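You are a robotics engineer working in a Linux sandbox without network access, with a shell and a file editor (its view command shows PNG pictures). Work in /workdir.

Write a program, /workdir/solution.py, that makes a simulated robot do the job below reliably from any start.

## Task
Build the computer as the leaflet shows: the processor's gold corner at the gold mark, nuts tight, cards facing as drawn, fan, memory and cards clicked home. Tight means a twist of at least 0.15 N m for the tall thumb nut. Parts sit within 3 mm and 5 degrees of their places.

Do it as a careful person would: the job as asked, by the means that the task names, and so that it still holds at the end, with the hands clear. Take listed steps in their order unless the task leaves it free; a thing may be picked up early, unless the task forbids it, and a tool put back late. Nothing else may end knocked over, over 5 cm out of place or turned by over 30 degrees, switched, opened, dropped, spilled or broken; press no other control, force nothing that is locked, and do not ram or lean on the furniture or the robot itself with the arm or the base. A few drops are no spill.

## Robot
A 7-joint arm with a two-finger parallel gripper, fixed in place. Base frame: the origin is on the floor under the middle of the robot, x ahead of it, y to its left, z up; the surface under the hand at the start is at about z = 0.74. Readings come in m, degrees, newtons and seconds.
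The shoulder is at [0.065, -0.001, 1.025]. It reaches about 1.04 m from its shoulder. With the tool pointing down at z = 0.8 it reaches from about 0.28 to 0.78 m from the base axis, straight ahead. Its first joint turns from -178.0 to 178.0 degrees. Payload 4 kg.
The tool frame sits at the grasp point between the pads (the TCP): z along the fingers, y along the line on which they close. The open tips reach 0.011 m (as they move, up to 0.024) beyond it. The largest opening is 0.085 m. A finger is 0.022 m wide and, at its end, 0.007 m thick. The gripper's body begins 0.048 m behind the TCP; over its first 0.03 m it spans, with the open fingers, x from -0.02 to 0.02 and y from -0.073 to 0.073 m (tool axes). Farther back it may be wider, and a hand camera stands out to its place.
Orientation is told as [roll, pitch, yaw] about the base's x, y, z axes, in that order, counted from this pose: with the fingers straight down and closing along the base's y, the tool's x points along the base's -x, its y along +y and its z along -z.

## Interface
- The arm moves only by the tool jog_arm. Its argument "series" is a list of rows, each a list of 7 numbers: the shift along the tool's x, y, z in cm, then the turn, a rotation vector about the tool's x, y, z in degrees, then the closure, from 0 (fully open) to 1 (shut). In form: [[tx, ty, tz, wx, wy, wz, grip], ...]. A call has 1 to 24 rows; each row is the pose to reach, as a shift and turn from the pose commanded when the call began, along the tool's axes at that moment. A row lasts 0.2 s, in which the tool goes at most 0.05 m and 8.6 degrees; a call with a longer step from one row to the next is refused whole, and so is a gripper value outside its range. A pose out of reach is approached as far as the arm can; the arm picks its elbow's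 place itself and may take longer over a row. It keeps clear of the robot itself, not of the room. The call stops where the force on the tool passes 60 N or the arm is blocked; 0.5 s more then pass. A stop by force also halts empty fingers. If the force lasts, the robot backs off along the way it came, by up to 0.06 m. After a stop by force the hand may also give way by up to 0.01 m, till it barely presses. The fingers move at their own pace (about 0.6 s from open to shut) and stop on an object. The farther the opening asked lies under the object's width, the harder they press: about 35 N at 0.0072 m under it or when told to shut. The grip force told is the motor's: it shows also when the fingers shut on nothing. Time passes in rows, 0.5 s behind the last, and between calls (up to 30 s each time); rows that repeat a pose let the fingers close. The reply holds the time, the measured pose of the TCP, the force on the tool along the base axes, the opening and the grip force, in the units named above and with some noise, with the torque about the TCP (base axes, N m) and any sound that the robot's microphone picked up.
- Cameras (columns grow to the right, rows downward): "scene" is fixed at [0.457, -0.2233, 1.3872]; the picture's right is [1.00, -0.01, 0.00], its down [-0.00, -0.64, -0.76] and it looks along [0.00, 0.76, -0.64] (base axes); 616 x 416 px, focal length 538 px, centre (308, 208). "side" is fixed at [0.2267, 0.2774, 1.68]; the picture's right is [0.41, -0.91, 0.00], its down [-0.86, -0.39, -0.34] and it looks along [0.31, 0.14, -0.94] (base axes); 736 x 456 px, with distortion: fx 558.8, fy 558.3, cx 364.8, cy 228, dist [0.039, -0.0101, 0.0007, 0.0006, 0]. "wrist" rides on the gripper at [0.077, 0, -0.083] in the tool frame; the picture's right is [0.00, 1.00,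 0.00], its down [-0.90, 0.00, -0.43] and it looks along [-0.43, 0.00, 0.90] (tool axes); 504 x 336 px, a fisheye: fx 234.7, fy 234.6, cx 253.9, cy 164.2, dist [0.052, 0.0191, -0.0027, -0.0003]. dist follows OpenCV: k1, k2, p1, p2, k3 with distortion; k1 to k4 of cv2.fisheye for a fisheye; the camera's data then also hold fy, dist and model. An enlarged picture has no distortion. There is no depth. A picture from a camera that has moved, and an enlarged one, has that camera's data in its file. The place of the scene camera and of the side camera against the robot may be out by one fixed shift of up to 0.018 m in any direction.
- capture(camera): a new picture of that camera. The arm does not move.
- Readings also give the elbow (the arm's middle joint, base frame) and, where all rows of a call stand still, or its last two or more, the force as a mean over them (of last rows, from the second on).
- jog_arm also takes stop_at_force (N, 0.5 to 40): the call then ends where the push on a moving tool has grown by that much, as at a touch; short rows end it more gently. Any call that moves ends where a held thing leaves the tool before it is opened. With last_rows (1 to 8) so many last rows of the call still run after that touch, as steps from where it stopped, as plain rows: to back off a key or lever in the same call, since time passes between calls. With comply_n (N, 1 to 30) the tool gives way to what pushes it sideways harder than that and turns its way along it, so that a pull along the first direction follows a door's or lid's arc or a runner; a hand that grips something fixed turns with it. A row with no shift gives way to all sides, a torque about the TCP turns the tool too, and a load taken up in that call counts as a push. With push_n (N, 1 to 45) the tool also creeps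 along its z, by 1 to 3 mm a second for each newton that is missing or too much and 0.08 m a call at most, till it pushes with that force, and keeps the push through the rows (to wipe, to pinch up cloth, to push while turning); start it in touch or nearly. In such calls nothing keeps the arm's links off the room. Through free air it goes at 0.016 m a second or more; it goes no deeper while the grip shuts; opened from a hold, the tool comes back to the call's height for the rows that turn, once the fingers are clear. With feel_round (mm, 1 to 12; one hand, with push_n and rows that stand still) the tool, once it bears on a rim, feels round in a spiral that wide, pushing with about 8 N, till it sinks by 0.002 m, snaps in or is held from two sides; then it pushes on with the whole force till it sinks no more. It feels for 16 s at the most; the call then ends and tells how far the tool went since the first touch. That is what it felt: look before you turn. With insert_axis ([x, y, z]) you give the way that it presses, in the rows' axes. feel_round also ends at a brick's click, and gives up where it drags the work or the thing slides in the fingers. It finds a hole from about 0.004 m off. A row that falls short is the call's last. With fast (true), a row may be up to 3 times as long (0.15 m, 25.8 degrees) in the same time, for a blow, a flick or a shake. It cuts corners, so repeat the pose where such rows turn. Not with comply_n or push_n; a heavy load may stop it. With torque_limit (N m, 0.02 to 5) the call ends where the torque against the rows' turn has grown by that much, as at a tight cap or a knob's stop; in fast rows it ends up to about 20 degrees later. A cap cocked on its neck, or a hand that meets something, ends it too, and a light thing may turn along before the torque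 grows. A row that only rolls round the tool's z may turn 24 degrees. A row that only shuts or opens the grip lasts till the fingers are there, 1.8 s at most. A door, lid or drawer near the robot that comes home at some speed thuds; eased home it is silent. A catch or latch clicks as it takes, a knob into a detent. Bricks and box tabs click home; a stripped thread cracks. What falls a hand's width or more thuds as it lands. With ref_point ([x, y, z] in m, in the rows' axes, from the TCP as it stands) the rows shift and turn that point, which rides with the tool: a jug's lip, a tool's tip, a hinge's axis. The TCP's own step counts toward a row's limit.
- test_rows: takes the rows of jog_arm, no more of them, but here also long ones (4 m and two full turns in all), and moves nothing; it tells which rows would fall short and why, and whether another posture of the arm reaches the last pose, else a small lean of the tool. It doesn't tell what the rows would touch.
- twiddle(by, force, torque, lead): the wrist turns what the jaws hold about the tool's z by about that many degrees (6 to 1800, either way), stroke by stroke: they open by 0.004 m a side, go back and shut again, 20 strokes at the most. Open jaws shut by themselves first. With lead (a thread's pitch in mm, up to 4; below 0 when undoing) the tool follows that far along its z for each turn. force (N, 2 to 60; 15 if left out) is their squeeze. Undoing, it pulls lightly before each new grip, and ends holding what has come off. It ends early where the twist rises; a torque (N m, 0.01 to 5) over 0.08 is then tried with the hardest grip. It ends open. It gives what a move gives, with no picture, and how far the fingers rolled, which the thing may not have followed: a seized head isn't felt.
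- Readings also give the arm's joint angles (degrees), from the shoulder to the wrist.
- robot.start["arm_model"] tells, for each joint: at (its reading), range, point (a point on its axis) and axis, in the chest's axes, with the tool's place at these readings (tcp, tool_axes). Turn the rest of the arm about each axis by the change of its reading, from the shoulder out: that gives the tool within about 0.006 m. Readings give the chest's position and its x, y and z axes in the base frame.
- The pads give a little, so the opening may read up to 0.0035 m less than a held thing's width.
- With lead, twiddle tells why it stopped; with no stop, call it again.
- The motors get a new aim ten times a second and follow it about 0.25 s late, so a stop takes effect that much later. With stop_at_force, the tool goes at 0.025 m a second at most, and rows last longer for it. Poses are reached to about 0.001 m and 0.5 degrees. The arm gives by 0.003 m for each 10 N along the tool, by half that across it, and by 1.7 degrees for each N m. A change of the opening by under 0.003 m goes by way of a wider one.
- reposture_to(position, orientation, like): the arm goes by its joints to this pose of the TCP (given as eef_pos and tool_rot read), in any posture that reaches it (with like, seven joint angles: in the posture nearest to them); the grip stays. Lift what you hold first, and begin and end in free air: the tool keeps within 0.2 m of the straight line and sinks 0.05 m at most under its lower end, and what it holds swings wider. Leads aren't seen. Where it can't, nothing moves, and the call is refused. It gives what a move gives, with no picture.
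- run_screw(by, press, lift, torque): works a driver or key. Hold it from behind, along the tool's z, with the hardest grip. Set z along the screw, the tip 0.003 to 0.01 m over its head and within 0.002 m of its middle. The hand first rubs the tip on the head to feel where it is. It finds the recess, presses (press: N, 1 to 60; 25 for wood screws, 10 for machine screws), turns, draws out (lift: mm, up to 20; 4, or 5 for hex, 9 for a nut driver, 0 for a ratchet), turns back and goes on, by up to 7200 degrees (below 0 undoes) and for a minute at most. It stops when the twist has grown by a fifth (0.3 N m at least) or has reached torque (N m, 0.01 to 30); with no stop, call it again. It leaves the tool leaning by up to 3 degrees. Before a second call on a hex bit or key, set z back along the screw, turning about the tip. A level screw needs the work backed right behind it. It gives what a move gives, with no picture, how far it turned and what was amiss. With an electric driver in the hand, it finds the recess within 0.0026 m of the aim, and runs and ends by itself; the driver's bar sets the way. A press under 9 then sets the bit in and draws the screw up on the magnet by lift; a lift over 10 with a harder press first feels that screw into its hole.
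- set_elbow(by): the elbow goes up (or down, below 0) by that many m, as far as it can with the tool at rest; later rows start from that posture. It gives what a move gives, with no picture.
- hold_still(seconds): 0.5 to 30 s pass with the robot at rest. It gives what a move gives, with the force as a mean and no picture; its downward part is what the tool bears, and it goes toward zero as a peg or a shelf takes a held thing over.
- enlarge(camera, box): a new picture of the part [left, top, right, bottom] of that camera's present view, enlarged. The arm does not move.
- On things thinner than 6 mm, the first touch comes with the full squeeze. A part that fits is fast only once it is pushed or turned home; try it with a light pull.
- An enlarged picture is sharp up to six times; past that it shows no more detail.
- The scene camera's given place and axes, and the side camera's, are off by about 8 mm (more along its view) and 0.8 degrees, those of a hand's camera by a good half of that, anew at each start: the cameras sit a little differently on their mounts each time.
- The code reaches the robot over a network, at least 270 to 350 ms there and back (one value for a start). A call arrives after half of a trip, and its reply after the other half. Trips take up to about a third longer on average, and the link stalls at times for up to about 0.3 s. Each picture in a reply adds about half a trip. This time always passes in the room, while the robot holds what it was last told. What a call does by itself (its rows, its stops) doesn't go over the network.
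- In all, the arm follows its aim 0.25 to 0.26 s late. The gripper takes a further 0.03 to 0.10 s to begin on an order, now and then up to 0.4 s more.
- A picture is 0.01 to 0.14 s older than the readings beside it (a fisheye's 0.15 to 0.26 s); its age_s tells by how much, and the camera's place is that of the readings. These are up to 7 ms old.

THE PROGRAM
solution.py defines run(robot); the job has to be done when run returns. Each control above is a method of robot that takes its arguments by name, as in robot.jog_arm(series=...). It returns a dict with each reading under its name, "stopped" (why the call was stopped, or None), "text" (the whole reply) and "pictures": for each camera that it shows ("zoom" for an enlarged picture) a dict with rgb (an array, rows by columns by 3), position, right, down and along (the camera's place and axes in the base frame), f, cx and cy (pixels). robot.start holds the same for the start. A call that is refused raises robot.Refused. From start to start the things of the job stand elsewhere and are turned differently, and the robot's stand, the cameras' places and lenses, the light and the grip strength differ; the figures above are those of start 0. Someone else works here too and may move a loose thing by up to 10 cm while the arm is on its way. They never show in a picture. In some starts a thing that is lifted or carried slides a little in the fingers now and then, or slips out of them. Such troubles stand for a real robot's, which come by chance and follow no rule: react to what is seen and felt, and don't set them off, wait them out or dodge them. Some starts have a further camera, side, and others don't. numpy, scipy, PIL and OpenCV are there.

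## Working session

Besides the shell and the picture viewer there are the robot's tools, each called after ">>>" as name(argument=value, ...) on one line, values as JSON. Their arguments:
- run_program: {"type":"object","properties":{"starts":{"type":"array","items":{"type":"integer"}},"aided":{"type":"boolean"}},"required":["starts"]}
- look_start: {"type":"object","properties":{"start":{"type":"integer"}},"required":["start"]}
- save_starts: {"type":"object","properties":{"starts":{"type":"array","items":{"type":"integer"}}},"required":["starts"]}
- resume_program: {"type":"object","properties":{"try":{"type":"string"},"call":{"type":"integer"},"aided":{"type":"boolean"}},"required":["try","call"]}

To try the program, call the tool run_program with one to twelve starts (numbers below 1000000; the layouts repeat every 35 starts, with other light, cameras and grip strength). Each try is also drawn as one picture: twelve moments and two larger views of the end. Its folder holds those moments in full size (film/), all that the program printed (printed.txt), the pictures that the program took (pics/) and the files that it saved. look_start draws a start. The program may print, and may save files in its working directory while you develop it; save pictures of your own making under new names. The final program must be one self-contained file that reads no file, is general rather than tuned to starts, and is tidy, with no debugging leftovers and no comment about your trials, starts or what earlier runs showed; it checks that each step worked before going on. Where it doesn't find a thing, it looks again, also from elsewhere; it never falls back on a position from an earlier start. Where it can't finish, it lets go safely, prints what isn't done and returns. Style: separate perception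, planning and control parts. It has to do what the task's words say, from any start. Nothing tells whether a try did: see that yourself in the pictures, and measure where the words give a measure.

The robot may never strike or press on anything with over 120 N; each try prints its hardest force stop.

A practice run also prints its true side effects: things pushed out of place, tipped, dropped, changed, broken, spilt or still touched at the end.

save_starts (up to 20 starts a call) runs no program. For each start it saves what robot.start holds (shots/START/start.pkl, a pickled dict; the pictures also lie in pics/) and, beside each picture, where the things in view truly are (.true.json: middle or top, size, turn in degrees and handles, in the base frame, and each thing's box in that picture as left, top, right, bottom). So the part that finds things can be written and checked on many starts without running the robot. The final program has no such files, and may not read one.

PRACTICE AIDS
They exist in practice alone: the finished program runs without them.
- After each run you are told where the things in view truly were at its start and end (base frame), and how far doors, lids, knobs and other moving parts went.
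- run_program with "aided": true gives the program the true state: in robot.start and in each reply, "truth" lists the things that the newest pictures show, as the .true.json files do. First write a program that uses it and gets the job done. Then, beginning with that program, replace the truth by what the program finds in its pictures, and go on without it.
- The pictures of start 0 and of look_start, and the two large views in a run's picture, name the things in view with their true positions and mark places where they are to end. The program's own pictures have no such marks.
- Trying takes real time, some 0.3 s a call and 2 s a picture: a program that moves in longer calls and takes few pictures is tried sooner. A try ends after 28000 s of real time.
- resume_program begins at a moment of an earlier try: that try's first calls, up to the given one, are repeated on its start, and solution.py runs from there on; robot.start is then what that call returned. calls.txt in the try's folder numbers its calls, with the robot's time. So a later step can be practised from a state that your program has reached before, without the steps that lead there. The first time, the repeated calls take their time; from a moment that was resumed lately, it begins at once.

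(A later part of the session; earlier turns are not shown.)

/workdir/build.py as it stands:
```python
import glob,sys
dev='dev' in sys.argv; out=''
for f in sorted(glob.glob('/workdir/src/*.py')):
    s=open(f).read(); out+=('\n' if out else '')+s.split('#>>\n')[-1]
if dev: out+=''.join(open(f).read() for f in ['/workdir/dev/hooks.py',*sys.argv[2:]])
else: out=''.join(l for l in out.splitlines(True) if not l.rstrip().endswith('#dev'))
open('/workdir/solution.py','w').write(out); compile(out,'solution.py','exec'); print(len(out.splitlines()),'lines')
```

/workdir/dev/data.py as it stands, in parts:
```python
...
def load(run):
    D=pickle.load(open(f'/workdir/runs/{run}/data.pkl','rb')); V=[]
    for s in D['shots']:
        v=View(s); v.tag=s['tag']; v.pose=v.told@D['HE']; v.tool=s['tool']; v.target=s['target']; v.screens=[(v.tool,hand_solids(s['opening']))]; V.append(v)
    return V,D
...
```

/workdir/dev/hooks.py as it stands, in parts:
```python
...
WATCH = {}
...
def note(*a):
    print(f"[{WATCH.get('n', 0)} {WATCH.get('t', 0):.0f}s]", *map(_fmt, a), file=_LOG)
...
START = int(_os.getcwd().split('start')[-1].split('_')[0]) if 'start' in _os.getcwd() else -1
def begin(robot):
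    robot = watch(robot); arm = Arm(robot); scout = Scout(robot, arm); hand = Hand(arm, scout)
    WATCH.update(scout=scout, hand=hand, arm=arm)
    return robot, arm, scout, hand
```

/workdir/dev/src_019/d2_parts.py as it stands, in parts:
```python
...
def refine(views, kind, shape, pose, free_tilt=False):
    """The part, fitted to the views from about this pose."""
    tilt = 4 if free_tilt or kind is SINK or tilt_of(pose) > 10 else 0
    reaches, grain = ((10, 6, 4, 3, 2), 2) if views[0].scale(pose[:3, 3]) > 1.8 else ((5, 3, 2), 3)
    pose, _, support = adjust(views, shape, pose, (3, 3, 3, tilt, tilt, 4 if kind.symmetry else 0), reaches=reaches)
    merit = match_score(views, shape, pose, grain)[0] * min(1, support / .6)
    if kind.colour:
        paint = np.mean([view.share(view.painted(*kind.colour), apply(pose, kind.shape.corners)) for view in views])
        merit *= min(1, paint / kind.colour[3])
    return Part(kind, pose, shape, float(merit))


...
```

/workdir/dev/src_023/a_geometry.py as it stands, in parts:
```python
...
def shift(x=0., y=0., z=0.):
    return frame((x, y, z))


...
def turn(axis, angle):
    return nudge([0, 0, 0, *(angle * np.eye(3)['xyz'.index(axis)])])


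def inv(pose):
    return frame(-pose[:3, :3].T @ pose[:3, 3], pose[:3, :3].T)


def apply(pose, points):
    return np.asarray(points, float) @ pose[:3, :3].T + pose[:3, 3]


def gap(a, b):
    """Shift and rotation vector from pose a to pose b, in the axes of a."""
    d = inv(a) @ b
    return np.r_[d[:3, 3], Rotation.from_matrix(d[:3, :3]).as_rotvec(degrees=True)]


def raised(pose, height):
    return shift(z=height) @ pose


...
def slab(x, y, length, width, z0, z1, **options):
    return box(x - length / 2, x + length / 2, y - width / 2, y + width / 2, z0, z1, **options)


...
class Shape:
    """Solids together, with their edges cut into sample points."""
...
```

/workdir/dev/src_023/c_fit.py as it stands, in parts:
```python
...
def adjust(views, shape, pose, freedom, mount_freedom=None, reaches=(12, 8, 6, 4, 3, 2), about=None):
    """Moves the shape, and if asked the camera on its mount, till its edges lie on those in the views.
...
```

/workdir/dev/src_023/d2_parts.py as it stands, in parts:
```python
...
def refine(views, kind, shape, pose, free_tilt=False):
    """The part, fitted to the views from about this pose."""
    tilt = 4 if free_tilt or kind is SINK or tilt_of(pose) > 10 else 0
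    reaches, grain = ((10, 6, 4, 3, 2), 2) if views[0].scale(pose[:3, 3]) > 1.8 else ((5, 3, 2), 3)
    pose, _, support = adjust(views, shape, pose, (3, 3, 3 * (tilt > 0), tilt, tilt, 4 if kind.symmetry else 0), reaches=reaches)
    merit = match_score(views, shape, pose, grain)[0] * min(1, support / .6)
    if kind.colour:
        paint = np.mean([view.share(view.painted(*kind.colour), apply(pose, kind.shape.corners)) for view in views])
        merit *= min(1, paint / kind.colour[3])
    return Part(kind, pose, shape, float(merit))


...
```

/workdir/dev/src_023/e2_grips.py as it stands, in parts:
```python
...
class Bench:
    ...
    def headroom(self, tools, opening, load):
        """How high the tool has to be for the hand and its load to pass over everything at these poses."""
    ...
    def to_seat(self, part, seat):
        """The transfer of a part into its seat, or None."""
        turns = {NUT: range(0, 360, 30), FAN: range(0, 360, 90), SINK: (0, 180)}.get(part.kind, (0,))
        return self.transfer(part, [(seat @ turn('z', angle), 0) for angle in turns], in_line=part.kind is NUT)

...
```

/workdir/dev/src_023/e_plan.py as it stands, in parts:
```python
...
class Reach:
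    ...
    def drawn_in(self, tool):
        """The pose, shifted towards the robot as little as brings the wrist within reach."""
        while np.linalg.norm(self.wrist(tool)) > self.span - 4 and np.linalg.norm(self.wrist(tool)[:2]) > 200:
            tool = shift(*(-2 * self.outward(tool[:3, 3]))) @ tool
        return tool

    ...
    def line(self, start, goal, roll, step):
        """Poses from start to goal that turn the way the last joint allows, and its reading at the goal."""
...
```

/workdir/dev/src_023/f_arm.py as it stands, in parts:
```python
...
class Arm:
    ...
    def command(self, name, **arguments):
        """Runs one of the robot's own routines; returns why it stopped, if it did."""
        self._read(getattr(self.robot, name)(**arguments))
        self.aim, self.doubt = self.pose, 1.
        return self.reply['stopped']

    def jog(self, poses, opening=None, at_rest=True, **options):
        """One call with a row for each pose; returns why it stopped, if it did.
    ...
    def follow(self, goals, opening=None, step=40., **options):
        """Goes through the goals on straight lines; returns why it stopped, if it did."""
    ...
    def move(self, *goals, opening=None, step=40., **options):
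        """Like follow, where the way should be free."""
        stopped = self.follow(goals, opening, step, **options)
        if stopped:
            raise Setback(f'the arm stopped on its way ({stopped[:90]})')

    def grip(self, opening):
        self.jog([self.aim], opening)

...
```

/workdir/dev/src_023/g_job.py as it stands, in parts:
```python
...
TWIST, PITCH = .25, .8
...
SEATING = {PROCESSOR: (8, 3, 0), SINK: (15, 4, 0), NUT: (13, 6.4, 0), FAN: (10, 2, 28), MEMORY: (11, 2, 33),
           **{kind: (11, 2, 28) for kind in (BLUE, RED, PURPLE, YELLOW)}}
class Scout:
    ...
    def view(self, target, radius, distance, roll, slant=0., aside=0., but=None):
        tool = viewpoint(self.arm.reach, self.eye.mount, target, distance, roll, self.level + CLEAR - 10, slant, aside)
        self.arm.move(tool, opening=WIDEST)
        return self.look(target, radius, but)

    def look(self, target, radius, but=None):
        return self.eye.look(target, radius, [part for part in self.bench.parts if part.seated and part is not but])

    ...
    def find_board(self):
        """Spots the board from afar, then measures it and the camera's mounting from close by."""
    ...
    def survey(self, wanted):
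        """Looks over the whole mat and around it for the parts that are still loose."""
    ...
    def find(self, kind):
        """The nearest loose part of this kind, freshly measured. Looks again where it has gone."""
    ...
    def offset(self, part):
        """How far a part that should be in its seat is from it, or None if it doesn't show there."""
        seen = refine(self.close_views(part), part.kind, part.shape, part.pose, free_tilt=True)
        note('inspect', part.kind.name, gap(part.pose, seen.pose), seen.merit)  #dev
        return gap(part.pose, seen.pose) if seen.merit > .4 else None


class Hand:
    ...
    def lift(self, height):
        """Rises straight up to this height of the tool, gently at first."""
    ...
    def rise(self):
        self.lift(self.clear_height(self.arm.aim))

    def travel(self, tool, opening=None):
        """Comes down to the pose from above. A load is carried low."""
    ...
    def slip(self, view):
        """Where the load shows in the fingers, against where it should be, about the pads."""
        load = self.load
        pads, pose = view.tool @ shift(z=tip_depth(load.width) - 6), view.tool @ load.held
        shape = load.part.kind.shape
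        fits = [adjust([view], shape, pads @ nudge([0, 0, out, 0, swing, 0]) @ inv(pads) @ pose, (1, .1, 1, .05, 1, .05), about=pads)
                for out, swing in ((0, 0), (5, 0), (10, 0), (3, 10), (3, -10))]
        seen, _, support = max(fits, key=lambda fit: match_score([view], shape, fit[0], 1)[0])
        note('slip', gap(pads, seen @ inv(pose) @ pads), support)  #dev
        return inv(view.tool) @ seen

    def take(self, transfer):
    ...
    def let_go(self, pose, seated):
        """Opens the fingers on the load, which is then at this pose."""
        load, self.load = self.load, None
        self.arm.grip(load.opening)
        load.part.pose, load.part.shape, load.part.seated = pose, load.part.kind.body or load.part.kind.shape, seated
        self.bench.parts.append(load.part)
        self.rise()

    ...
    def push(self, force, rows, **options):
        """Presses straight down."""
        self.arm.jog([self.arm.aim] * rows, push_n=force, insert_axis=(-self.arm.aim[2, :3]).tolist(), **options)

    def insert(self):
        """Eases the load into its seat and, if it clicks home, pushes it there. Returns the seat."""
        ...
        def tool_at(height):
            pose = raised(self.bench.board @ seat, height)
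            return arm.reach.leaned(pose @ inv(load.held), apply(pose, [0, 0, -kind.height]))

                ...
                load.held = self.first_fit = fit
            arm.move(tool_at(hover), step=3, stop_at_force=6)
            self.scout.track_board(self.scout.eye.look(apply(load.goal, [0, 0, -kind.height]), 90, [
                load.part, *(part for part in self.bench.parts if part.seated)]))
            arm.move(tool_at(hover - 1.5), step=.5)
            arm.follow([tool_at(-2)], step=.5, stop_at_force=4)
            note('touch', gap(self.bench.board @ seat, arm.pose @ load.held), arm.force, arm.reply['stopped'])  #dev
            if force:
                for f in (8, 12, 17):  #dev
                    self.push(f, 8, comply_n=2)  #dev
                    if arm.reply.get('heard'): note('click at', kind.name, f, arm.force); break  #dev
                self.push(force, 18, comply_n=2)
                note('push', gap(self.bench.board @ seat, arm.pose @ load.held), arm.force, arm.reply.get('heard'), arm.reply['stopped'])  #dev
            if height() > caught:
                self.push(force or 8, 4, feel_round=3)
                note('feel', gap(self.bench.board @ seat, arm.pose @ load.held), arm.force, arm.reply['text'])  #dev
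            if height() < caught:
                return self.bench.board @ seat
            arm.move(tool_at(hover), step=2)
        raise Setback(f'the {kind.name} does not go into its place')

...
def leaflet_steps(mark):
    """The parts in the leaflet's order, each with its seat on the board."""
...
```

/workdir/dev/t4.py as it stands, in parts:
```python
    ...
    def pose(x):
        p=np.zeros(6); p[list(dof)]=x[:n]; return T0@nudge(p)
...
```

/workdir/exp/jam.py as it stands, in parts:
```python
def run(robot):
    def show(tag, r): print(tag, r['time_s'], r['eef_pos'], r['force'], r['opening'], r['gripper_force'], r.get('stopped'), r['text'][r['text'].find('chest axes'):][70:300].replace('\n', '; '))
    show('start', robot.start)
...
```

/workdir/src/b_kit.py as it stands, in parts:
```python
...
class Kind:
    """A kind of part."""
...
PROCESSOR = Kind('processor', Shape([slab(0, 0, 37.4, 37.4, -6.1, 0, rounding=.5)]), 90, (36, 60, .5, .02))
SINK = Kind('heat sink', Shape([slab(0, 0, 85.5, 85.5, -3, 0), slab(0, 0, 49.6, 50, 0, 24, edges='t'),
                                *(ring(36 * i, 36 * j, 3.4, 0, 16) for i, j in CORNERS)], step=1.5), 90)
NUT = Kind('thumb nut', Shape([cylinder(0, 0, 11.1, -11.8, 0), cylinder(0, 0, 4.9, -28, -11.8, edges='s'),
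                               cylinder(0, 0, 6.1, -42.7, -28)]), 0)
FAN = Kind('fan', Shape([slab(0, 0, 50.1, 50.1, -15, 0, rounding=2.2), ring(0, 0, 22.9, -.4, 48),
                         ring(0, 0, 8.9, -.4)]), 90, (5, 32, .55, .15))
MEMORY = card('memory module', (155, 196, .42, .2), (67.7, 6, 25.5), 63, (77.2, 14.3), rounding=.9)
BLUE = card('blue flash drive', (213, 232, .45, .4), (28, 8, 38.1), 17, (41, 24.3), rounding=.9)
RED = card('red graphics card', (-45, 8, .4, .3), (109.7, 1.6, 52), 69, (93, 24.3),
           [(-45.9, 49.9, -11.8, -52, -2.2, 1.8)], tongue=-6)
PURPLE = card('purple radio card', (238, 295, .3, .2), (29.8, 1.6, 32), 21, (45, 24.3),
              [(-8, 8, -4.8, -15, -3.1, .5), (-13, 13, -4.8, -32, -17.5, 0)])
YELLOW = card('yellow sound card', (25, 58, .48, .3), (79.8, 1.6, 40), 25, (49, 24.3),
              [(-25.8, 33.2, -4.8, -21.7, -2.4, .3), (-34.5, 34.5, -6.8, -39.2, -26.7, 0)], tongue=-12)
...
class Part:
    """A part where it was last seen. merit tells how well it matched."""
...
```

```bash
cd /workdir && python - <<'E'
def sub(f,a,b,n=1):
    s=open(f).read(); assert a in s,(f,a); open(f,'w').write(s.replace(a,b,n))
sub('src/d2_parts.py',"adjust(views, shape, pose, (3, 3, 3 * (tilt > 0), tilt,","adjust(views, shape, pose, (3, 3, 3, tilt,")
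sub('src/g_job.py',"((0, 0), (5, 0), (10, 0), (3, 10), (3, -10))]","((0, 0),)]")
sub('src/g_job.py','''                for f in (8, 12, 17):  #dev
                    self.push(f, 8, comply_n=2)  #dev
                    if arm.reply.get('heard'): note('click at', kind.name, f, arm.force); break  #dev
                self.push(force, 18, comply_n=2)
''','''                arm.follow([tool_at(-14)], step=1, stop_at_force=force)
''')
sub('dev/hooks.py',"[:330]","[:600]")
E
cat > exp/scan.py <<'E'
import random
def tail(arm): t = arm.reply['text']; return t[t.find('1.0]]', t.find('chest axes')) + 5:] + ' | ' + str(arm.reply['stopped'])
def run(robot):
    robot, arm, scout, hand = begin(robot)
    steps = leaflet_steps(scout.find_board()); bench = scout.bench
    scout.survey([k for k, _ in steps])
    def scan(tag, goal, offs, hover, low=-2):
        held, out = hand.load.held, []
        for dx, dy in offs:
            at = lambda h: raised(goal @ shift(dx, dy), h) @ inv(held)
            arm.move(at(hover), step=2); arm.jog([arm.aim] * 2)
            arm.follow([at(low)], step=.5, stop_at_force=3)
            g = gap(goal, arm.pose @ held); out.append('(%.1f %.1f: %.1f)' % tuple(g[:3]))
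            arm.move(raised(arm.aim, hover - g[2]), step=2)
        note(tag, ' '.join(out))
    Y = [(0, y) for y in (0, .5, 1, 1.5, 2, 2.6, -.5, -1, -1.5, -2, -2.6)]; X = [(x, 0) for x in (1, 2, 3, 4, -1, -2, -3, -4)]
    def press(tag, goal, dy, force):
        at = lambda h: raised(goal @ shift(0, dy), h) @ inv(hand.load.held)
        arm.move(at(8), step=2); arm.follow([at(-14)], step=1, stop_at_force=force)
        note(tag, dy, gap(goal, arm.pose @ hand.load.held), arm.force, arm.reply.get('heard'))
        heard = arm.reply.get('heard'); z = arm.pose[2, 3]
        arm.follow([raised(arm.aim, 4)], step=.3, stop_at_force=3); note('pull', arm.pose[2, 3] - z, arm.force, arm.reply['stopped'] and 'stopped')
        return heard
    if START in (0, 1, 2, 3):
        for kind in {0: (MEMORY, PURPLE), 1: (BLUE, YELLOW), 2: (RED, MEMORY), 3: (MEMORY, BLUE)}[START]:
            part = scout.find(kind); home = part.pose; seat = bench.board @ next(s for k, s in steps if k is kind)
            hand.take(bench.to_seat(part, seat)); hand.lift(arm.aim[2, 3] + 9); note('==', kind.name)
            scan('holder y', home, Y, 8.5); scan('holder x', home, X, 8.5)
            hand.travel(raised(seat, 10) @ inv(hand.load.held))
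            scan('slot y', seat, Y, 8.5); scan('slot x', seat, X, 8.5)
            for dy in (2, 1.5, 1, .5, 0):
                if press('press', seat, dy, 28): break
            hand.let_go(seat, True); scout.offset(part)
    elif START in (4, 6):
        for kind, s in steps[:3] + steps[6:7]:
            part = scout.find(kind); seat = bench.board @ s; hand.take(bench.to_seat(part, seat)); seat = hand.load.goal; note('==', kind.name)
            hover = SEATING[kind][0]; hand.travel(raised(seat, hover) @ inv(hand.load.held)); at = lambda dx, dy, h: raised(seat @ shift(dx, dy), h) @ inv(hand.load.held)
            scan('y', seat, Y, hover - 2, 2 if kind is FAN else -2); scan('x', seat, [(x, 0) for x in (1, 1.5, 2, 2.6, -1, -1.5, -2, -2.6)], hover - 2, 2 if kind is FAN else -2)
            if kind in (NUT, SINK):
                for dx in (3, 2, 0):
                    arm.move(at(dx, 0, hover - 2), step=2); arm.follow([at(dx, 0, -2)], step=.5, stop_at_force=3); g = gap(seat, arm.pose @ hand.load.held)
                    hand.push(8, 4, feel_round=4); note('feel', g[:3], gap(seat, arm.pose @ hand.load.held), arm.force, tail(arm))
                    p = arm.pose; arm.jog([arm.aim] * 3, at_rest=False); note(' still', gap(p, arm.pose)[:3], arm.force)
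                    arm.jog([raised(p, k) for k in (3, 6, 9, 9, 9)], at_rest=False); note(' after', gap(raised(p, 9), arm.pose), arm.force); arm.aim = arm.pose
            arm.move(at(0, 0, hover - 2), step=2); arm.follow([at(0, 0, -2)], step=.5, stop_at_force=3); note('in', gap(seat, arm.pose @ hand.load.held))
            if kind is NUT:
                p = arm.pose
                for d in (3, -3):
                    arm.follow([raised(p, .5) @ shift(0, d)], step=.3, stop_at_force=2.5); note('side', gap(p, arm.pose), arm.force, arm.reply['stopped'] and 'stopped'); arm.move(raised(p, .3), step=1)
                for f in (15, 25):
                    arm.command('twiddle', by=400, force=f, torque=TWIST, lead=PITCH); note('twiddle', gap(seat, arm.pose @ hand.load.held)[:3], arm.opening, tail(arm))
                arm.grip(0); z = arm.pose[2, 3]; arm.follow([raised(arm.aim, 4)], step=.3, stop_at_force=3); note('pull', arm.pose[2, 3] - z, arm.force, arm.reply['stopped'] and 'stopped')
            if kind is FAN: press('press', seat, 0, 25)
            hand.let_go(seat, True); scout.offset(part)
    else:
        rnd = random.Random(START)
        for n, (kind, s) in enumerate(steps):
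            try:
                part = scout.find(kind); seat = bench.board @ s; tr = bench.to_seat(part, seat)
                if not tr: continue
                hand.take(tr)
                if rnd.random() > {PROCESSOR: .5, SINK: .2, NUT: .6, FAN: .5, MEMORY: .6}.get(kind, .85):
                    hand.let_go(hand.insert(), True); continue
                share = rnd.choice([0, rnd.uniform(0, .3), rnd.uniform(.2, 1), rnd.uniform(.5, 1)])
                tool = raised(tr.goal @ inv(tr.held), 20); way, _ = arm.reach.line(arm.aim, tool, arm.joints[6], 10)
                h = bench.headroom([arm.aim, *way], arm.opening, tr) + rnd.uniform(0, 25); hand.lift(h)
                k = int(share * (len(way) - 1)); poses = [arm.reach.drawn_in(raised(p, h - p[2, 3])) for p in way[:k + 1]]
                arm.move(poses[max(0, k - 4)], step=25)
                arm.jog([arm.aim] + arm.reach.line(arm.aim, poses[-1], arm.joints[6], 12)[0] + [poses[-1]] * 4, tr.width + rnd.choice([3.5, 8]))
                where = apply(arm.pose @ tr.held, kind.shape.middle); hand.load = None; hand.rise(); where[2] = scout.level + 20
                scout.view(where, 150, 300, 0, -8)
                ts = [1000 * np.array(t['centre']) for t in arm.reply['truth'] if kind.name in t['name'] and not any(p.kind is kind and np.linalg.norm(p.middle - 1000 * np.array(t['centre'])) < 6 for p in bench.parts)]
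                if not ts: note('LOST', kind.name); continue
                c = min(ts, key=lambda t: np.linalg.norm(t - where)); ns = []
                for roll in (-100, 0, 100):
                    scout.view(c + [rnd.uniform(-15, 15), rnd.uniform(-15, 15), 0], 100, 210, roll, -15); ns.append(WATCH['n']); scout.look(c, kind.shape.radius + 18); ns.append(WATCH['n'])
                note('DROP', kind.name, '|', *ns, '|', *c.round(), '|', apply(inv(bench.board), where)[:2], apply(inv(bench.board), c))
                bench.parts.append(Part(Kind('junk', Shape([slab(0, 0, 30, 30, -8, 8)]), 0) if False else kind, shift(*c) @ turn('x', 90) @ shift(*-kind.shape.middle), kind.shape, seated=False)); bench.parts[-1].junk = True
                junk = bench.parts[-1]; junk.kind = Kind('junk', kind.shape, 0); JUNK.append(c)
            except Setback as e:
                note('SETBACK', kind.name, e)
                if hand.load: hand.let_go(arm.pose @ hand.load.held, False)
                hand.rise()
JUNK = []
E
sed -i "s/if kind.name in t\['name'\] and not any(p.kind is kind and/if kind.name in t['name'] and not any(p.kind.shape is kind.shape and/" exp/scan.py; python build.py dev exp/scan.py
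```

```text
1460 lines
```

>>> run_program(starts=[0,1,2,3,4,6,8,9,13,14,15,16], aided=true)

```text
start 0: the program ran to its end; ended at 761 s after 398 calls; force stops 0; side effects: none; picture: runs/025_start0/film.png
truly, at the start (base frame, m): main board middle [0.517, 0.429, 0.769], turned -45.0 degrees; processor middle [0.358, 0.377, 0.764], turned -41.0 degrees; heat sink middle [0.378, 0.702, 0.765], turned -157.0 degrees; tall thumb nut middle [0.376, 0.566, 0.772], turned 18.0 degrees; tall thumb nut middle [0.362, 0.522, 0.772], turned -45.0 degrees; tall thumb nut middle [0.446, 0.644, 0.772], turned 76.0 degrees; tall thumb nut middle [0.43, 0.576, 0.772], turned 142.0 degrees; orange fan middle [0.419, 0.311, 0.758], turned -40.0 degrees; memory module middle [0.666, 0.371, 0.767], turned -45.0 degrees; memory module middle [0.692, 0.345, 0.767], turned -45.0 degrees; memory module middle [0.718, 0.319, 0.767], turned -45.0 degrees; memory module middle [0.744, 0.293, 0.767], turned -45.0 degrees; red graphics card middle [0.635, 0.269, 0.78], turned -45.0 degrees; blue flash drive middle [0.566, 0.167, 0.773], turned -45.0 degrees; yellow sound card middle [0.586, 0.234, 0.774], turned -45.0 degrees; purple radio card middle [0.504, 0.226, 0.77], turned -45.0 degrees
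truly, at the end (base frame, m): main board middle [0.517, 0.429, 0.769], turned -45.0 degrees; processor middle [0.358, 0.377, 0.764], turned -41.0 degrees; heat sink middle [0.377, 0.703, 0.764], turned -157.0 degrees; tall thumb nut middle [0.376, 0.567, 0.772], turned 18.0 degrees; tall thumb nut middle [0.363, 0.522, 0.772], turned -45.0 degrees; tall thumb nut middle [0.447, 0.645, 0.772], turned 76.0 degrees; tall thumb nut middle [0.431, 0.577, 0.772], turned 142.0 degrees; orange fan middle [0.419, 0.311, 0.758], turned -40.0 degrees; memory module middle [0.493, 0.499, 0.789], turned -45.0 degrees; memory module middle [0.692, 0.346, 0.767], turned -45.0 degrees; memory module middle [0.718, 0.319, 0.767], turned -45.0 degrees; memory module middle [0.744, 0.293, 0.767], turned -45.0 degrees; red graphics card middle [0.635, 0.27, 0.78], turned -45.0 degrees; blue flash drive middle [0.566, 0.167, 0.773], turned -45.0 degrees; yellow sound card middle [0.587, 0.235, 0.774], turned -45.0 degrees; purple radio card middle [0.511, 0.33, 0.788], turned -45.0 degrees

start 1: the program ran to its end; ended at 727 s after 391 calls; force stops 0; side effects: none; picture: runs/025_start1/film.png
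truly, at the start (base frame, m): main board middle [0.484, 0.336, 0.769], turned -45.0 degrees; processor middle [0.325, 0.283, 0.764], turned -41.0 degrees; heat sink middle [0.2, 0.497, 0.762], turned 115.0 degrees; tall thumb nut middle [0.332, 0.48, 0.772], turned 150.0 degrees; tall thumb nut middle [0.351, 0.399, 0.772], turned -146.0 degrees; tall thumb nut middle [0.406, 0.535, 0.772], turned 57.0 degrees; tall thumb nut middle [0.4, 0.45, 0.772], turned 13.0 degrees; orange fan middle [0.387, 0.217, 0.758], turned -40.0 degrees; memory module middle [0.633, 0.279, 0.767], turned -45.0 degrees; memory module middle [0.659, 0.253, 0.767], turned -45.0 degrees; memory module middle [0.685, 0.227, 0.767], turned -45.0 degrees; memory module middle [0.711, 0.201, 0.767], turned -45.0 degrees; red graphics card middle [0.603, 0.177, 0.78], turned -45.0 degrees; blue flash drive middle [0.534, 0.074, 0.773], turned -45.0 degrees; yellow sound card middle [0.554, 0.141, 0.774], turned -45.0 degrees; purple radio card middle [0.472, 0.133, 0.77], turned -45.0 degrees
truly, at the end (base frame, m): main board middle [0.484, 0.336, 0.769], turned -45.0 degrees; processor middle [0.325, 0.283, 0.764], turned -41.0 degrees; heat sink middle [0.2, 0.497, 0.762], turned 115.0 degrees; tall thumb nut middle [0.332, 0.48, 0.772], turned 150.0 degrees; tall thumb nut middle [0.351, 0.399, 0.772], turned -146.0 degrees; tall thumb nut middle [0.406, 0.535, 0.772], turned 57.0 degrees; tall thumb nut middle [0.4, 0.45, 0.772], turned 13.0 degrees; orange fan middle [0.387, 0.217, 0.758], turned -40.0 degrees; memory module middle [0.633, 0.279, 0.767], turned -45.0 degrees; memory module middle [0.659, 0.253, 0.767], turned -45.0 degrees; memory module middle [0.685, 0.227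, 0.767], turned -45.0 degrees; memory module middle [0.711, 0.201, 0.767], turned -45.0 degrees; red graphics card middle [0.603, 0.177, 0.78], turned -45.0 degrees; blue flash drive middle [0.504, 0.262, 0.791], turned -45.0 degrees; yellow sound card middle [0.396, 0.319, 0.793], turned -45.0 degrees; purple radio card middle [0.472, 0.133, 0.77], turned -45.0 degrees

start 2: the program ran to its end; ended at 729 s after 393 calls; force stops 0; side effects: none; picture: runs/025_start2/film.png
truly, at the start (base frame, m): main board middle [0.484, 0.407, 0.769], turned -45.0 degrees; processor middle [0.325, 0.354, 0.764], turned -41.0 degrees; heat sink middle [0.262, 0.658, 0.761], turned -95.0 degrees; tall thumb nut middle [0.286, 0.541, 0.772], turned -45.0 degrees; tall thumb nut middle [0.329, 0.499, 0.772], turned -45.0 degrees; tall thumb nut middle [0.372, 0.595, 0.772], turned 160.0 degrees; tall thumb nut middle [0.393, 0.518, 0.772], turned -58.0 degrees; orange fan middle [0.387, 0.288, 0.758], turned -40.0 degrees; memory module middle [0.633, 0.35, 0.767], turned -45.0 degrees; memory module middle [0.659, 0.324, 0.767], turned -45.0 degrees; memory module middle [0.685, 0.298, 0.767], turned -45.0 degrees; memory module middle [0.711, 0.272, 0.767], turned -45.0 degrees; red graphics card middle [0.603, 0.248, 0.78], turned -45.0 degrees; blue flash drive middle [0.534, 0.145, 0.773], turned -45.0 degrees; yellow sound card middle [0.554, 0.212, 0.774], turned -45.0 degrees; purple radio card middle [0.472, 0.204, 0.77], turned -45.0 degrees
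truly, at the end (base frame, m): main board middle [0.484, 0.407, 0.769], turned -45.0 degrees; processor middle [0.325, 0.354, 0.764], turned -41.0 degrees; heat sink middle [0.262, 0.659, 0.761], turned -95.0 degrees; tall thumb nut middle [0.286, 0.541, 0.772], turned -45.0 degrees; tall thumb nut middle [0.329, 0.499, 0.772], turned -45.0 degrees; tall thumb nut middle [0.373, 0.595, 0.772], turned 160.0 degrees; tall thumb nut middle [0.393, 0.518, 0.772], turned -58.0 degrees; orange fan middle [0.387, 0.288, 0.758], turned -40.0 degrees; memory module middle [0.461, 0.477, 0.785], turned -45.0 degrees; memory module middle [0.659, 0.324, 0.767], turned -45.0 degrees; memory module middle [0.685, 0.298, 0.767], turned -45.0 degrees; memory module middle [0.711, 0.272, 0.767], turned -45.0 degrees; red graphics card middle [0.429, 0.4, 0.798], turned -45.0 degrees; blue flash drive middle [0.534, 0.145, 0.773], turned -45.0 degrees; yellow sound card middle [0.554, 0.213, 0.774], turned -45.0 degrees; purple radio card middle [0.472, 0.204, 0.77], turned -45.0 degrees

start 3: the program ran to its end; ended at 728 s after 388 calls; force stops 0; side effects: none; picture: runs/025_start3/film.png
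truly, at the start (base frame, m): main board middle [0.419, 0.395, 0.769], turned -46.0 degrees; processor middle [0.26, 0.344, 0.764], turned -42.0 degrees; heat sink middle [0.183, 0.443, 0.766], turned -49.0 degrees; tall thumb nut middle [0.097, 0.608, 0.749], turned 35.0 degrees; tall thumb nut middle [0.253, 0.515, 0.772], turned -61.0 degrees; tall thumb nut middle [0.238, 0.598, 0.772], turned -125.0 degrees; tall thumb nut middle [0.299, 0.583, 0.772], turned -35.0 degrees; orange fan middle [0.32, 0.277, 0.758], turned -41.0 degrees; memory module middle [0.567, 0.337, 0.767], turned -46.0 degrees; memory module middle [0.593, 0.311, 0.767], turned -46.0 degrees; memory module middle [0.619, 0.284, 0.767], turned -46.0 degrees; memory module middle [0.645, 0.258, 0.767], turned -46.0 degrees; red graphics card middle [0.536, 0.235, 0.78], turned -46.0 degrees; blue flash drive middle [0.466, 0.133, 0.773], turned -46.0 degrees; yellow sound card middle [0.487, 0.2, 0.774], turned -46.0 degrees; purple radio card middle [0.405, 0.192, 0.77], turned -46.0 degrees
truly, at the end (base frame, m): main board middle [0.419, 0.395, 0.769], turned -46.0 degrees; processor middle [0.26, 0.344, 0.764], turned -42.0 degrees; heat sink middle [0.183, 0.444, 0.766], turned -49.0 degrees; tall thumb nut middle [0.097, 0.608, 0.749], turned 35.0 degrees; tall thumb nut middle [0.253, 0.515, 0.772], turned -61.0 degrees; tall thumb nut middle [0.238, 0.599, 0.772], turned -125.0 degrees; tall thumb nut middle [0.299, 0.583, 0.772], turned -35.0 degrees; orange fan middle [0.321, 0.278, 0.758], turned -41.0 degrees; memory module middle [0.396, 0.465, 0.785], turned -46.0 degrees; memory module middle [0.593, 0.311, 0.767], turned -46.0 degrees; memory module middle [0.619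, 0.285, 0.767], turned -46.0 degrees; memory module middle [0.645, 0.258, 0.767], turned -46.0 degrees; red graphics card middle [0.536, 0.235, 0.78], turned -46.0 degrees; blue flash drive middle [0.438, 0.321, 0.791], turned -46.0 degrees; yellow sound card middle [0.487, 0.2, 0.774], turned -46.0 degrees; purple radio card middle [0.405, 0.193, 0.77], turned -46.0 degrees

start 4: the program crashed; ended at 84 s after 42 calls; force stops 0; side effects: none; picture: runs/025_start4/film.png
truly, at the start (base frame, m): main board middle [0.449, 0.442, 0.769], turned -45.0 degrees; processor middle [0.29, 0.389, 0.764], turned -41.0 degrees; heat sink middle [0.212, 0.488, 0.766], turned -48.0 degrees; tall thumb nut middle [0.215, 0.593, 0.772], turned 160.0 degrees; tall thumb nut middle [0.326, 0.557, 0.772], turned 34.0 degrees; tall thumb nut middle [0.336, 0.645, 0.772], turned -121.0 degrees; tall thumb nut middle [0.404, 0.613, 0.772], turned -140.0 degrees; orange fan middle [0.351, 0.323, 0.758], turned -40.0 degrees; memory module middle [0.597, 0.386, 0.767], turned -45.0 degrees; memory module middle [0.624, 0.359, 0.767], turned -45.0 degrees; memory module middle [0.65, 0.333, 0.767], turned -45.0 degrees; memory module middle [0.676, 0.307, 0.767], turned -45.0 degrees; red graphics card middle [0.567, 0.283, 0.78], turned -45.0 degrees; blue flash drive middle [0.498, 0.181, 0.773], turned -45.0 degrees; yellow sound card middle [0.519, 0.248, 0.774], turned -45.0 degrees; purple radio card middle [0.437, 0.239, 0.77], turned -45.0 degrees
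truly, at the end (base frame, m): main board middle [0.449, 0.442, 0.769], turned -45.0 degrees; processor middle [0.309, 0.397, 0.761], turned -41.0 degrees; heat sink middle [0.212, 0.488, 0.766], turned -48.0 degrees; tall thumb nut middle [0.215, 0.593, 0.772], turned 160.0 degrees; tall thumb nut middle [0.326, 0.557, 0.772], turned 34.0 degrees; tall thumb nut middle [0.336, 0.645, 0.772], turned -121.0 degrees; tall thumb nut middle [0.404, 0.613, 0.772], turned -140.0 degrees; orange fan middle [0.351, 0.323, 0.758], turned -40.0 degrees; memory module middle [0.597, 0.386, 0.767], turned -45.0 degrees; memory module middle [0.624, 0.359, 0.767], turned -45.0 degrees; memory module middle [0.65, 0.333, 0.767], turned -45.0 degrees; memory module middle [0.676, 0.307, 0.767], turned -45.0 degrees; red graphics card middle [0.567, 0.283, 0.78], turned -45.0 degrees; blue flash drive middle [0.498, 0.181, 0.773], turned -45.0 degrees; yellow sound card middle [0.519, 0.248, 0.774], turned -45.0 degrees; purple radio card middle [0.437, 0.239, 0.77], turned -45.0 degrees
Traceback (most recent call last):
  File "solution.py", line 1413, in run
    hover = SEATING[kind][0]; hand.travel(raised(seat, hover) @ inv(hand.load.held)); at = lambda dx, dy, h: raised(seat @ shift(dx, dy), h) @ inv(hand.load.held)
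                              ~~~~~~~~~~~^^^^^^^^^^^^^^^^^^^^^^^^^^^^^^^^^^^^^^^^^^^
  File "solution.py", line 1153, in travel
    arm.move(arm.reach.drawn_in(raised(tool, max(0., height - tool[2, 3]))), opening=opening, step=25 if self.load else 40)
    ~~~~~~~~^^^^^^^^^^^^^^^^^^^^^^^^^^^^^^^^^^^^^^^^^^^^^^^^^^^^^^^^^^^^^^^^^^^^^^^^^^^^^^^^^^^^^^^^^^^^^^^^^^^^^^^^^^^^^^^
  File "solution.py", line 980, in move
    raise Setback(f'the arm stopped on its way ({stopped[:90]})')
<run_path>.Setback: the arm stopped on its way (stopped in row 7: the held thing left the tool; the commanded pose is now the measured one)

start 6: the program crashed; ended at 828 s after 386 calls; force stops 0; side effects: wj pc fan is still touched; picture: runs/025_start6/film.png
truly, at the start (base frame, m): main board middle [0.52, 0.371, 0.769], turned -45.0 degrees; processor middle [0.361, 0.318, 0.764], turned -41.0 degrees; heat sink middle [0.283, 0.417, 0.766], turned -48.0 degrees; tall thumb nut middle [0.313, 0.552, 0.772], turned -92.0 degrees; tall thumb nut middle [0.364, 0.463, 0.772], turned -45.0 degrees; tall thumb nut middle [0.378, 0.598, 0.772], turned 40.0 degrees; tall thumb nut middle [0.435, 0.569, 0.772], turned 126.0 degrees; orange fan middle [0.422, 0.252, 0.758], turned -40.0 degrees; memory module middle [0.668, 0.315, 0.767], turned -45.0 degrees; memory module middle [0.694, 0.288, 0.767], turned -45.0 degrees; memory module middle [0.721, 0.262, 0.767], turned -45.0 degrees; memory module middle [0.747, 0.236, 0.767], turned -45.0 degrees; red graphics card middle [0.638, 0.212, 0.78], turned -45.0 degrees; blue flash drive middle [0.569, 0.11, 0.773], turned -45.0 degrees; yellow sound card middle [0.59, 0.177, 0.774], turned -45.0 degrees; purple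 radio card middle [0.508, 0.168, 0.77], turned -45.0 degrees
truly, at the end (base frame, m): main board middle [0.517, 0.369, 0.769], turned -45.0 degrees; processor middle [0.54, 0.392, 0.774], turned -45.0 degrees; heat sink middle [0.541, 0.399, 0.804], turned -48.0 degrees; tall thumb nut middle [0.312, 0.552, 0.772], turned -91.0 degrees; tall thumb nut middle [0.489, 0.392, 0.805], turned -138.0 degrees; tall thumb nut middle [0.378, 0.597, 0.772], turned 40.0 degrees; tall thumb nut middle [0.435, 0.569, 0.772], turned 126.0 degrees; orange fan middle [0.543, 0.395, 0.83], turned -45.0 degrees; memory module middle [0.668, 0.315, 0.767], turned -45.0 degrees; memory module middle [0.694, 0.288, 0.767], turned -45.0 degrees; memory module middle [0.72, 0.262, 0.767], turned -45.0 degrees; memory module middle [0.747, 0.236, 0.767], turned -45.0 degrees; red graphics card middle [0.638, 0.212, 0.78], turned -45.0 degrees; blue flash drive middle [0.569, 0.11, 0.773], turned -45.0 degrees; yellow sound card middle [0.59, 0.177, 0.774], turned -45.0 degrees; purple radio card middle [0.508, 0.168, 0.77], turned -45.0 degrees
Traceback (most recent call last):
  File "solution.py", line 1413, in run
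    hover = SEATING[kind][0]; hand.travel(raised(seat, hover) @ inv(hand.load.held)); at = lambda dx, dy, h: raised(seat @ shift(dx, dy), h) @ inv(hand.load.held)
                              ~~~~~~~~~~~^^^^^^^^^^^^^^^^^^^^^^^^^^^^^^^^^^^^^^^^^^^
  File "solution.py", line 1154, in travel
    arm.move(arm.reach.leaned(tool), step=5, stop_at_force=8)
    ~~~~~~~~^^^^^^^^^^^^^^^^^^^^^^^^^^^^^^^^^^^^^^^^^^^^^^^^^
  File "solution.py", line 980, in move
    raise Setback(f'the arm stopped on its way ({stopped[:90]})')
<run_path>.Setback: the arm stopped on its way (stopped in row 5: the force on the tool changed by as much as was asked; the commanded pos)

start 8: the program ran to its end; ended at 696 s after 358 calls; force stops 0; side effects: none; picture: runs/025_start8/film.png
truly, at the start (base frame, m): main board middle [0.52, 0.371, 0.769], turned -45.0 degrees; processor middle [0.36, 0.318, 0.764], turned -41.0 degrees; heat sink middle [0.283, 0.417, 0.766], turned -48.0 degrees; tall thumb nut middle [0.322, 0.506, 0.772], turned -45.0 degrees; tall thumb nut middle [0.404, 0.533, 0.772], turned 174.0 degrees; tall thumb nut middle [0.414, 0.618, 0.772], turned -4.0 degrees; tall thumb nut middle [0.459, 0.579, 0.772], turned -39.0 degrees; orange fan middle [0.422, 0.253, 0.758], turned -40.0 degrees; memory module middle [0.668, 0.315, 0.767], turned -45.0 degrees; memory module middle [0.694, 0.289, 0.767], turned -45.0 degrees; memory module middle [0.72, 0.263, 0.767], turned -45.0 degrees; memory module middle [0.747, 0.236, 0.767], turned -45.0 degrees; red graphics card middle [0.638, 0.213, 0.78], turned -45.0 degrees; blue flash drive middle [0.569, 0.11, 0.773], turned -45.0 degrees; yellow sound card middle [0.59, 0.177, 0.774], turned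 -45.0 degrees; purple radio card middle [0.508, 0.168, 0.77], turned -45.0 degrees
truly, at the end (base frame, m): main board middle [0.52, 0.372, 0.769], turned -45.0 degrees; processor middle [0.37, 0.323, 0.765], turned -50.0 degrees; heat sink middle [0.542, 0.393, 0.793], turned -45.0 degrees; tall thumb nut middle [0.331, 0.503, 0.772], turned -27.0 degrees; tall thumb nut middle [0.335, 0.479, 0.761], turned 139.0 degrees; tall thumb nut middle [0.414, 0.618, 0.772], turned -4.0 degrees; tall thumb nut middle [0.493, 0.419, 0.78], turned -104.0 degrees; orange fan middle [0.503, 0.328, 0.78], turned -56.0 degrees; memory module middle [0.648, 0.332, 0.758], turned -45.0 degrees; memory module middle [0.671, 0.309, 0.76], turned -41.0 degrees; memory module middle [0.704, 0.277, 0.757], turned -45.0 degrees; memory module middle [0.729, 0.25, 0.757], turned -45.0 degrees; red graphics card middle [0.395, 0.315, 0.769], turned -54.0 degrees; blue flash drive middle [0.584, 0.143, 0.758], turned -46.0 degrees; yellow sound card middle [0.59, 0.177, 0.774], turned -45.0 degrees; purple radio card middle [0.503, 0.187, 0.76], turned -48.0 degrees

start 9: the program ran to its end; ended at 669 s after 368 calls; force stops 0; side effects: none; picture: runs/025_start9/film.png
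truly, at the start (base frame, m): main board middle [0.484, 0.336, 0.769], turned -45.0 degrees; processor middle [0.325, 0.283, 0.764], turned -41.0 degrees; heat sink middle [0.206, 0.497, 0.762], turned -138.0 degrees; tall thumb nut middle [0.286, 0.47, 0.772], turned -45.0 degrees; tall thumb nut middle [0.329, 0.428, 0.772], turned -45.0 degrees; tall thumb nut middle [0.322, 0.562, 0.772], turned 1.0 degrees; tall thumb nut middle [0.368, 0.467, 0.772], turned -45.0 degrees; orange fan middle [0.387, 0.217, 0.758], turned -40.0 degrees; memory module middle [0.633, 0.28, 0.767], turned -45.0 degrees; memory module middle [0.659, 0.253, 0.767], turned -45.0 degrees; memory module middle [0.685, 0.227, 0.767], turned -45.0 degrees; memory module middle [0.711, 0.201, 0.767], turned -45.0 degrees; red graphics card middle [0.603, 0.177, 0.78], turned -45.0 degrees; blue flash drive middle [0.534, 0.074, 0.773], turned -45.0 degrees; yellow sound card middle [0.554, 0.142, 0.774], turned -45.0 degrees; purple radio card middle [0.472, 0.133, 0.77], turned -45.0 degrees
truly, at the end (base frame, m): main board middle [0.484, 0.336, 0.769], turned -45.0 degrees; processor middle [0.322, 0.287, 0.764], turned -41.0 degrees; heat sink middle [0.149, 0.495, 0.755], turned -135.0 degrees; tall thumb nut middle [0.293, 0.464, 0.772], turned -34.0 degrees; tall thumb nut middle [0.558, 0.359, 0.807], turned -57.0 degrees; tall thumb nut middle [0.507, 0.41, 0.807], turned -13.0 degrees; tall thumb nut middle [0.373, 0.459, 0.772], turned -31.0 degrees; orange fan middle [0.433, 0.248, 0.771], turned -45.0 degrees; memory module middle [0.617, 0.296, 0.758], turned -47.0 degrees; memory module middle [0.519, 0.295, 0.783], turned 148.0 degrees; memory module middle [0.571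, 0.296, 0.785], turned -45.0 degrees; memory module middle [0.711, 0.201, 0.767], turned -45.0 degrees; red graphics card middle [0.509, 0.213, 0.776], turned -24.0 degrees; blue flash drive middle [0.513, 0.076, 0.761], turned -45.0 degrees; yellow sound card middle [0.493, 0.122, 0.76], turned 12.0 degrees; purple radio card middle [0.454, 0.116, 0.755], turned -44.0 degrees

start 13: the program ran to its end; ended at 673 s after 352 calls; force stops 0; side effects: none; picture: runs/025_start13/film.png
truly, at the start (base frame, m): main board middle [0.434, 0.421, 0.769], turned -44.0 degrees; processor middle [0.275, 0.366, 0.764], turned -40.0 degrees; heat sink middle [0.196, 0.464, 0.766], turned -47.0 degrees; tall thumb nut middle [0.217, 0.59, 0.772], turned 139.0 degrees; tall thumb nut middle [0.301, 0.509, 0.772], turned -167.0 degrees; tall thumb nut middle [0.285, 0.621, 0.772], turned -160.0 degrees; tall thumb nut middle [0.331, 0.59, 0.772], turned 63.0 degrees; orange fan middle [0.337, 0.301, 0.758], turned -39.0 degrees; memory module middle [0.583, 0.366, 0.767], turned -44.0 degrees; memory module middle [0.609, 0.34, 0.767], turned -44.0 degrees; memory module middle [0.636, 0.314, 0.767], turned -44.0 degrees; memory module middle [0.662, 0.288, 0.767], turned -44.0 degrees; red graphics card middle [0.554, 0.263, 0.78], turned -44.0 degrees; blue flash drive middle [0.486, 0.16, 0.773], turned -44.0 degrees; yellow sound card middle [0.506, 0.227, 0.774], turned -44.0 degrees; purple radio card middle [0.424, 0.218, 0.77], turned -44.0 degrees
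truly, at the end (base frame, m): main board middle [0.433, 0.421, 0.769], turned -44.0 degrees; processor middle [0.284, 0.369, 0.764], turned -40.0 degrees; heat sink middle [0.349, 0.455, 0.791], turned -44.0 degrees; tall thumb nut middle [0.217, 0.59, 0.772], turned 139.0 degrees; tall thumb nut middle [0.405, 0.443, 0.807], turned -122.0 degrees; tall thumb nut middle [0.413, 0.503, 0.783], turned -19.0 degrees; tall thumb nut middle [0.459, 0.437, 0.792], turned -79.0 degrees; orange fan middle [0.339, 0.306, 0.758], turned -40.0 degrees; memory module middle [0.455, 0.46, 0.781], turned -63.0 degrees; memory module middle [0.591, 0.352, 0.757], turned -44.0 degrees; memory module middle [0.618, 0.327, 0.757], turned -44.0 degrees; memory module middle [0.662, 0.288, 0.767], turned -44.0 degrees; red graphics card middle [0.414, 0.296, 0.771], turned -55.0 degrees; blue flash drive middle [0.467, 0.152, 0.76], turned -44.0 degrees; yellow sound card middle [0.468, 0.254, 0.776], turned -37.0 degrees; purple radio card middle [0.424, 0.218, 0.77], turned -44.0 degrees

start 14: the program ran to its end; ended at 711 s after 370 calls; force stops 0; side effects: none; picture: runs/025_start14/film.png
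truly, at the start (base frame, m): main board middle [0.471, 0.388, 0.769], turned -46.0 degrees; processor middle [0.311, 0.336, 0.764], turned -42.0 degrees; heat sink middle [0.218, 0.601, 0.762], turned -96.0 degrees; tall thumb nut middle [0.274, 0.524, 0.772], turned -46.0 degrees; tall thumb nut middle [0.316, 0.481, 0.772], turned -46.0 degrees; tall thumb nut middle [0.319, 0.627, 0.772], turned -34.0 degrees; tall thumb nut middle [0.409, 0.604, 0.772], turned -120.0 degrees; orange fan middle [0.372, 0.27, 0.758], turned -41.0 degrees; memory module middle [0.619, 0.33, 0.767], turned -46.0 degrees; memory module middle [0.645, 0.303, 0.767], turned -46.0 degrees; memory module middle [0.671, 0.277, 0.767], turned -46.0 degrees; memory module middle [0.696, 0.251, 0.767], turned -46.0 degrees; red graphics card middle [0.588, 0.228, 0.78], turned -46.0 degrees; blue flash drive middle [0.518, 0.126, 0.773], turned -46.0 degrees; yellow sound card middle [0.539, 0.193, 0.774], turned -46.0 degrees; purple radio card middle [0.457, 0.185, 0.77], turned -46.0 degrees
truly, at the end (base frame, m): main board middle [0.471, 0.388, 0.769], turned -46.0 degrees; processor middle [0.402, 0.374, 0.778], turned -43.0 degrees; heat sink middle [0.43, 0.459, 0.794], turned -56.0 degrees; tall thumb nut middle [0.28, 0.518, 0.772], turned -29.0 degrees; tall thumb nut middle [0.343, 0.45, 0.76], turned -65.0 degrees; tall thumb nut middle [0.308, 0.627, 0.755], turned -141.0 degrees; tall thumb nut middle [0.491, 0.541, 0.758], turned 124.0 degrees; orange fan middle [0.467, 0.376, 0.784], turned -47.0 degrees; memory module middle [0.54, 0.363, 0.785], turned -46.0 degrees; memory module middle [0.591, 0.333, 0.758], turned -45.0 degrees; memory module middle [0.671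, 0.277, 0.767], turned -46.0 degrees; memory module middle [0.697, 0.251, 0.767], turned -46.0 degrees; red graphics card middle [0.572, 0.197, 0.768], turned -32.0 degrees; blue flash drive middle [0.533, 0.151, 0.763], turned -45.0 degrees; yellow sound card middle [0.521, 0.176, 0.757], turned -46.0 degrees; purple radio card middle [0.443, 0.218, 0.757], turned -42.0 degrees

start 15: the program ran to its end; ended at 720 s after 380 calls; force stops 0; side effects: none; picture: runs/025_start15/film.png
truly, at the start (base frame, m): main board middle [0.52, 0.371, 0.769], turned -45.0 degrees; processor middle [0.36, 0.318, 0.764], turned -41.0 degrees; heat sink middle [0.283, 0.417, 0.766], turned -48.0 degrees; tall thumb nut middle [0.322, 0.506, 0.772], turned -45.0 degrees; tall thumb nut middle [0.384, 0.494, 0.772], turned 39.0 degrees; tall thumb nut middle [0.453, 0.589, 0.772], turned 14.0 degrees; tall thumb nut middle [0.435, 0.481, 0.772], turned -141.0 degrees; orange fan middle [0.422, 0.253, 0.758], turned -40.0 degrees; memory module middle [0.668, 0.315, 0.767], turned -45.0 degrees; memory module middle [0.694, 0.289, 0.767], turned -45.0 degrees; memory module middle [0.72, 0.263, 0.767], turned -45.0 degrees; memory module middle [0.747, 0.236, 0.767], turned -45.0 degrees; red graphics card middle [0.638, 0.213, 0.78], turned -45.0 degrees; blue flash drive middle [0.569, 0.11, 0.773], turned -45.0 degrees; yellow sound card middle [0.59, 0.177, 0.774], turned -45.0 degrees; purple radio card middle [0.508, 0.168, 0.77], turned -45.0 degrees
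truly, at the end (base frame, m): main board middle [0.52, 0.371, 0.769], turned -45.0 degrees; processor middle [0.542, 0.394, 0.774], turned -45.0 degrees; heat sink middle [0.293, 0.417, 0.766], turned -48.0 degrees; tall thumb nut middle [0.322, 0.506, 0.772], turned -45.0 degrees; tall thumb nut middle [0.384, 0.494, 0.772], turned 39.0 degrees; tall thumb nut middle [0.453, 0.589, 0.772], turned 14.0 degrees; tall thumb nut middle [0.464, 0.512, 0.76], turned -55.0 degrees; orange fan middle [0.507, 0.35, 0.784], turned -43.0 degrees; memory module middle [0.648, 0.332, 0.759], turned -45.0 degrees; memory module middle [0.531, 0.42, 0.778], turned -63.0 degrees; memory module middle [0.678, 0.294, 0.76], turned -38.0 degrees; memory module middle [0.73, 0.251, 0.759], turned -45.0 degrees; red graphics card middle [0.554, 0.248, 0.776], turned -39.0 degrees; blue flash drive middle [0.609, 0.208, 0.766], turned -137.0 degrees; yellow sound card middle [0.587, 0.174, 0.775], turned -44.0 degrees; purple radio card middle [0.495, 0.161, 0.759], turned -45.0 degrees

start 16: the program ran to its end; ended at 630 s after 328 calls; force stops 0; side effects: none; picture: runs/025_start16/film.png
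truly, at the start (base frame, m): main board middle [0.413, 0.407, 0.769], turned -45.0 degrees; processor middle [0.254, 0.354, 0.764], turned -41.0 degrees; heat sink middle [0.215, 0.655, 0.762], turned 95.0 degrees; tall thumb nut middle [0.235, 0.537, 0.772], turned 172.0 degrees; tall thumb nut middle [0.258, 0.499, 0.772], turned -45.0 degrees; tall thumb nut middle [0.3, 0.609, 0.772], turned -112.0 degrees; tall thumb nut middle [0.383, 0.567, 0.772], turned 7.0 degrees; orange fan middle [0.316, 0.288, 0.758], turned -40.0 degrees; memory module middle [0.562, 0.35, 0.767], turned -45.0 degrees; memory module middle [0.588, 0.324, 0.767], turned -45.0 degrees; memory module middle [0.614, 0.298, 0.767], turned -45.0 degrees; memory module middle [0.641, 0.272, 0.767], turned -45.0 degrees; red graphics card middle [0.532, 0.248, 0.78], turned -45.0 degrees; blue flash drive middle [0.463, 0.145, 0.773], turned -45.0 degrees; yellow sound card middle [0.484, 0.212, 0.774], turned -45.0 degrees; purple radio card middle [0.402, 0.204, 0.77], turned -45.0 degrees
truly, at the end (base frame, m): main board middle [0.414, 0.407, 0.769], turned -45.0 degrees; processor middle [0.347, 0.391, 0.778], turned -41.0 degrees; heat sink middle [0.437, 0.43, 0.793], turned 135.0 degrees; tall thumb nut middle [0.235, 0.537, 0.772], turned 172.0 degrees; tall thumb nut middle [0.268, 0.497, 0.772], turned -45.0 degrees; tall thumb nut middle [0.3, 0.609, 0.772], turned -112.0 degrees; tall thumb nut middle [0.346, 0.593, 0.76], turned 21.0 degrees; orange fan middle [0.322, 0.294, 0.758], turned -40.0 degrees; memory module middle [0.544, 0.364, 0.758], turned -45.0 degrees; memory module middle [0.373, 0.493, 0.787], turned -45.0 degrees; memory module middle [0.53, 0.347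, 0.764], turned -45.0 degrees; memory module middle [0.5, 0.366, 0.785], turned -45.0 degrees; red graphics card middle [0.51, 0.228, 0.761], turned -45.0 degrees; blue flash drive middle [0.474, 0.166, 0.764], turned -45.0 degrees; yellow sound card middle [0.466, 0.195, 0.757], turned -46.0 degrees; purple radio card middle [0.387, 0.198, 0.758], turned -46.0 degrees
```

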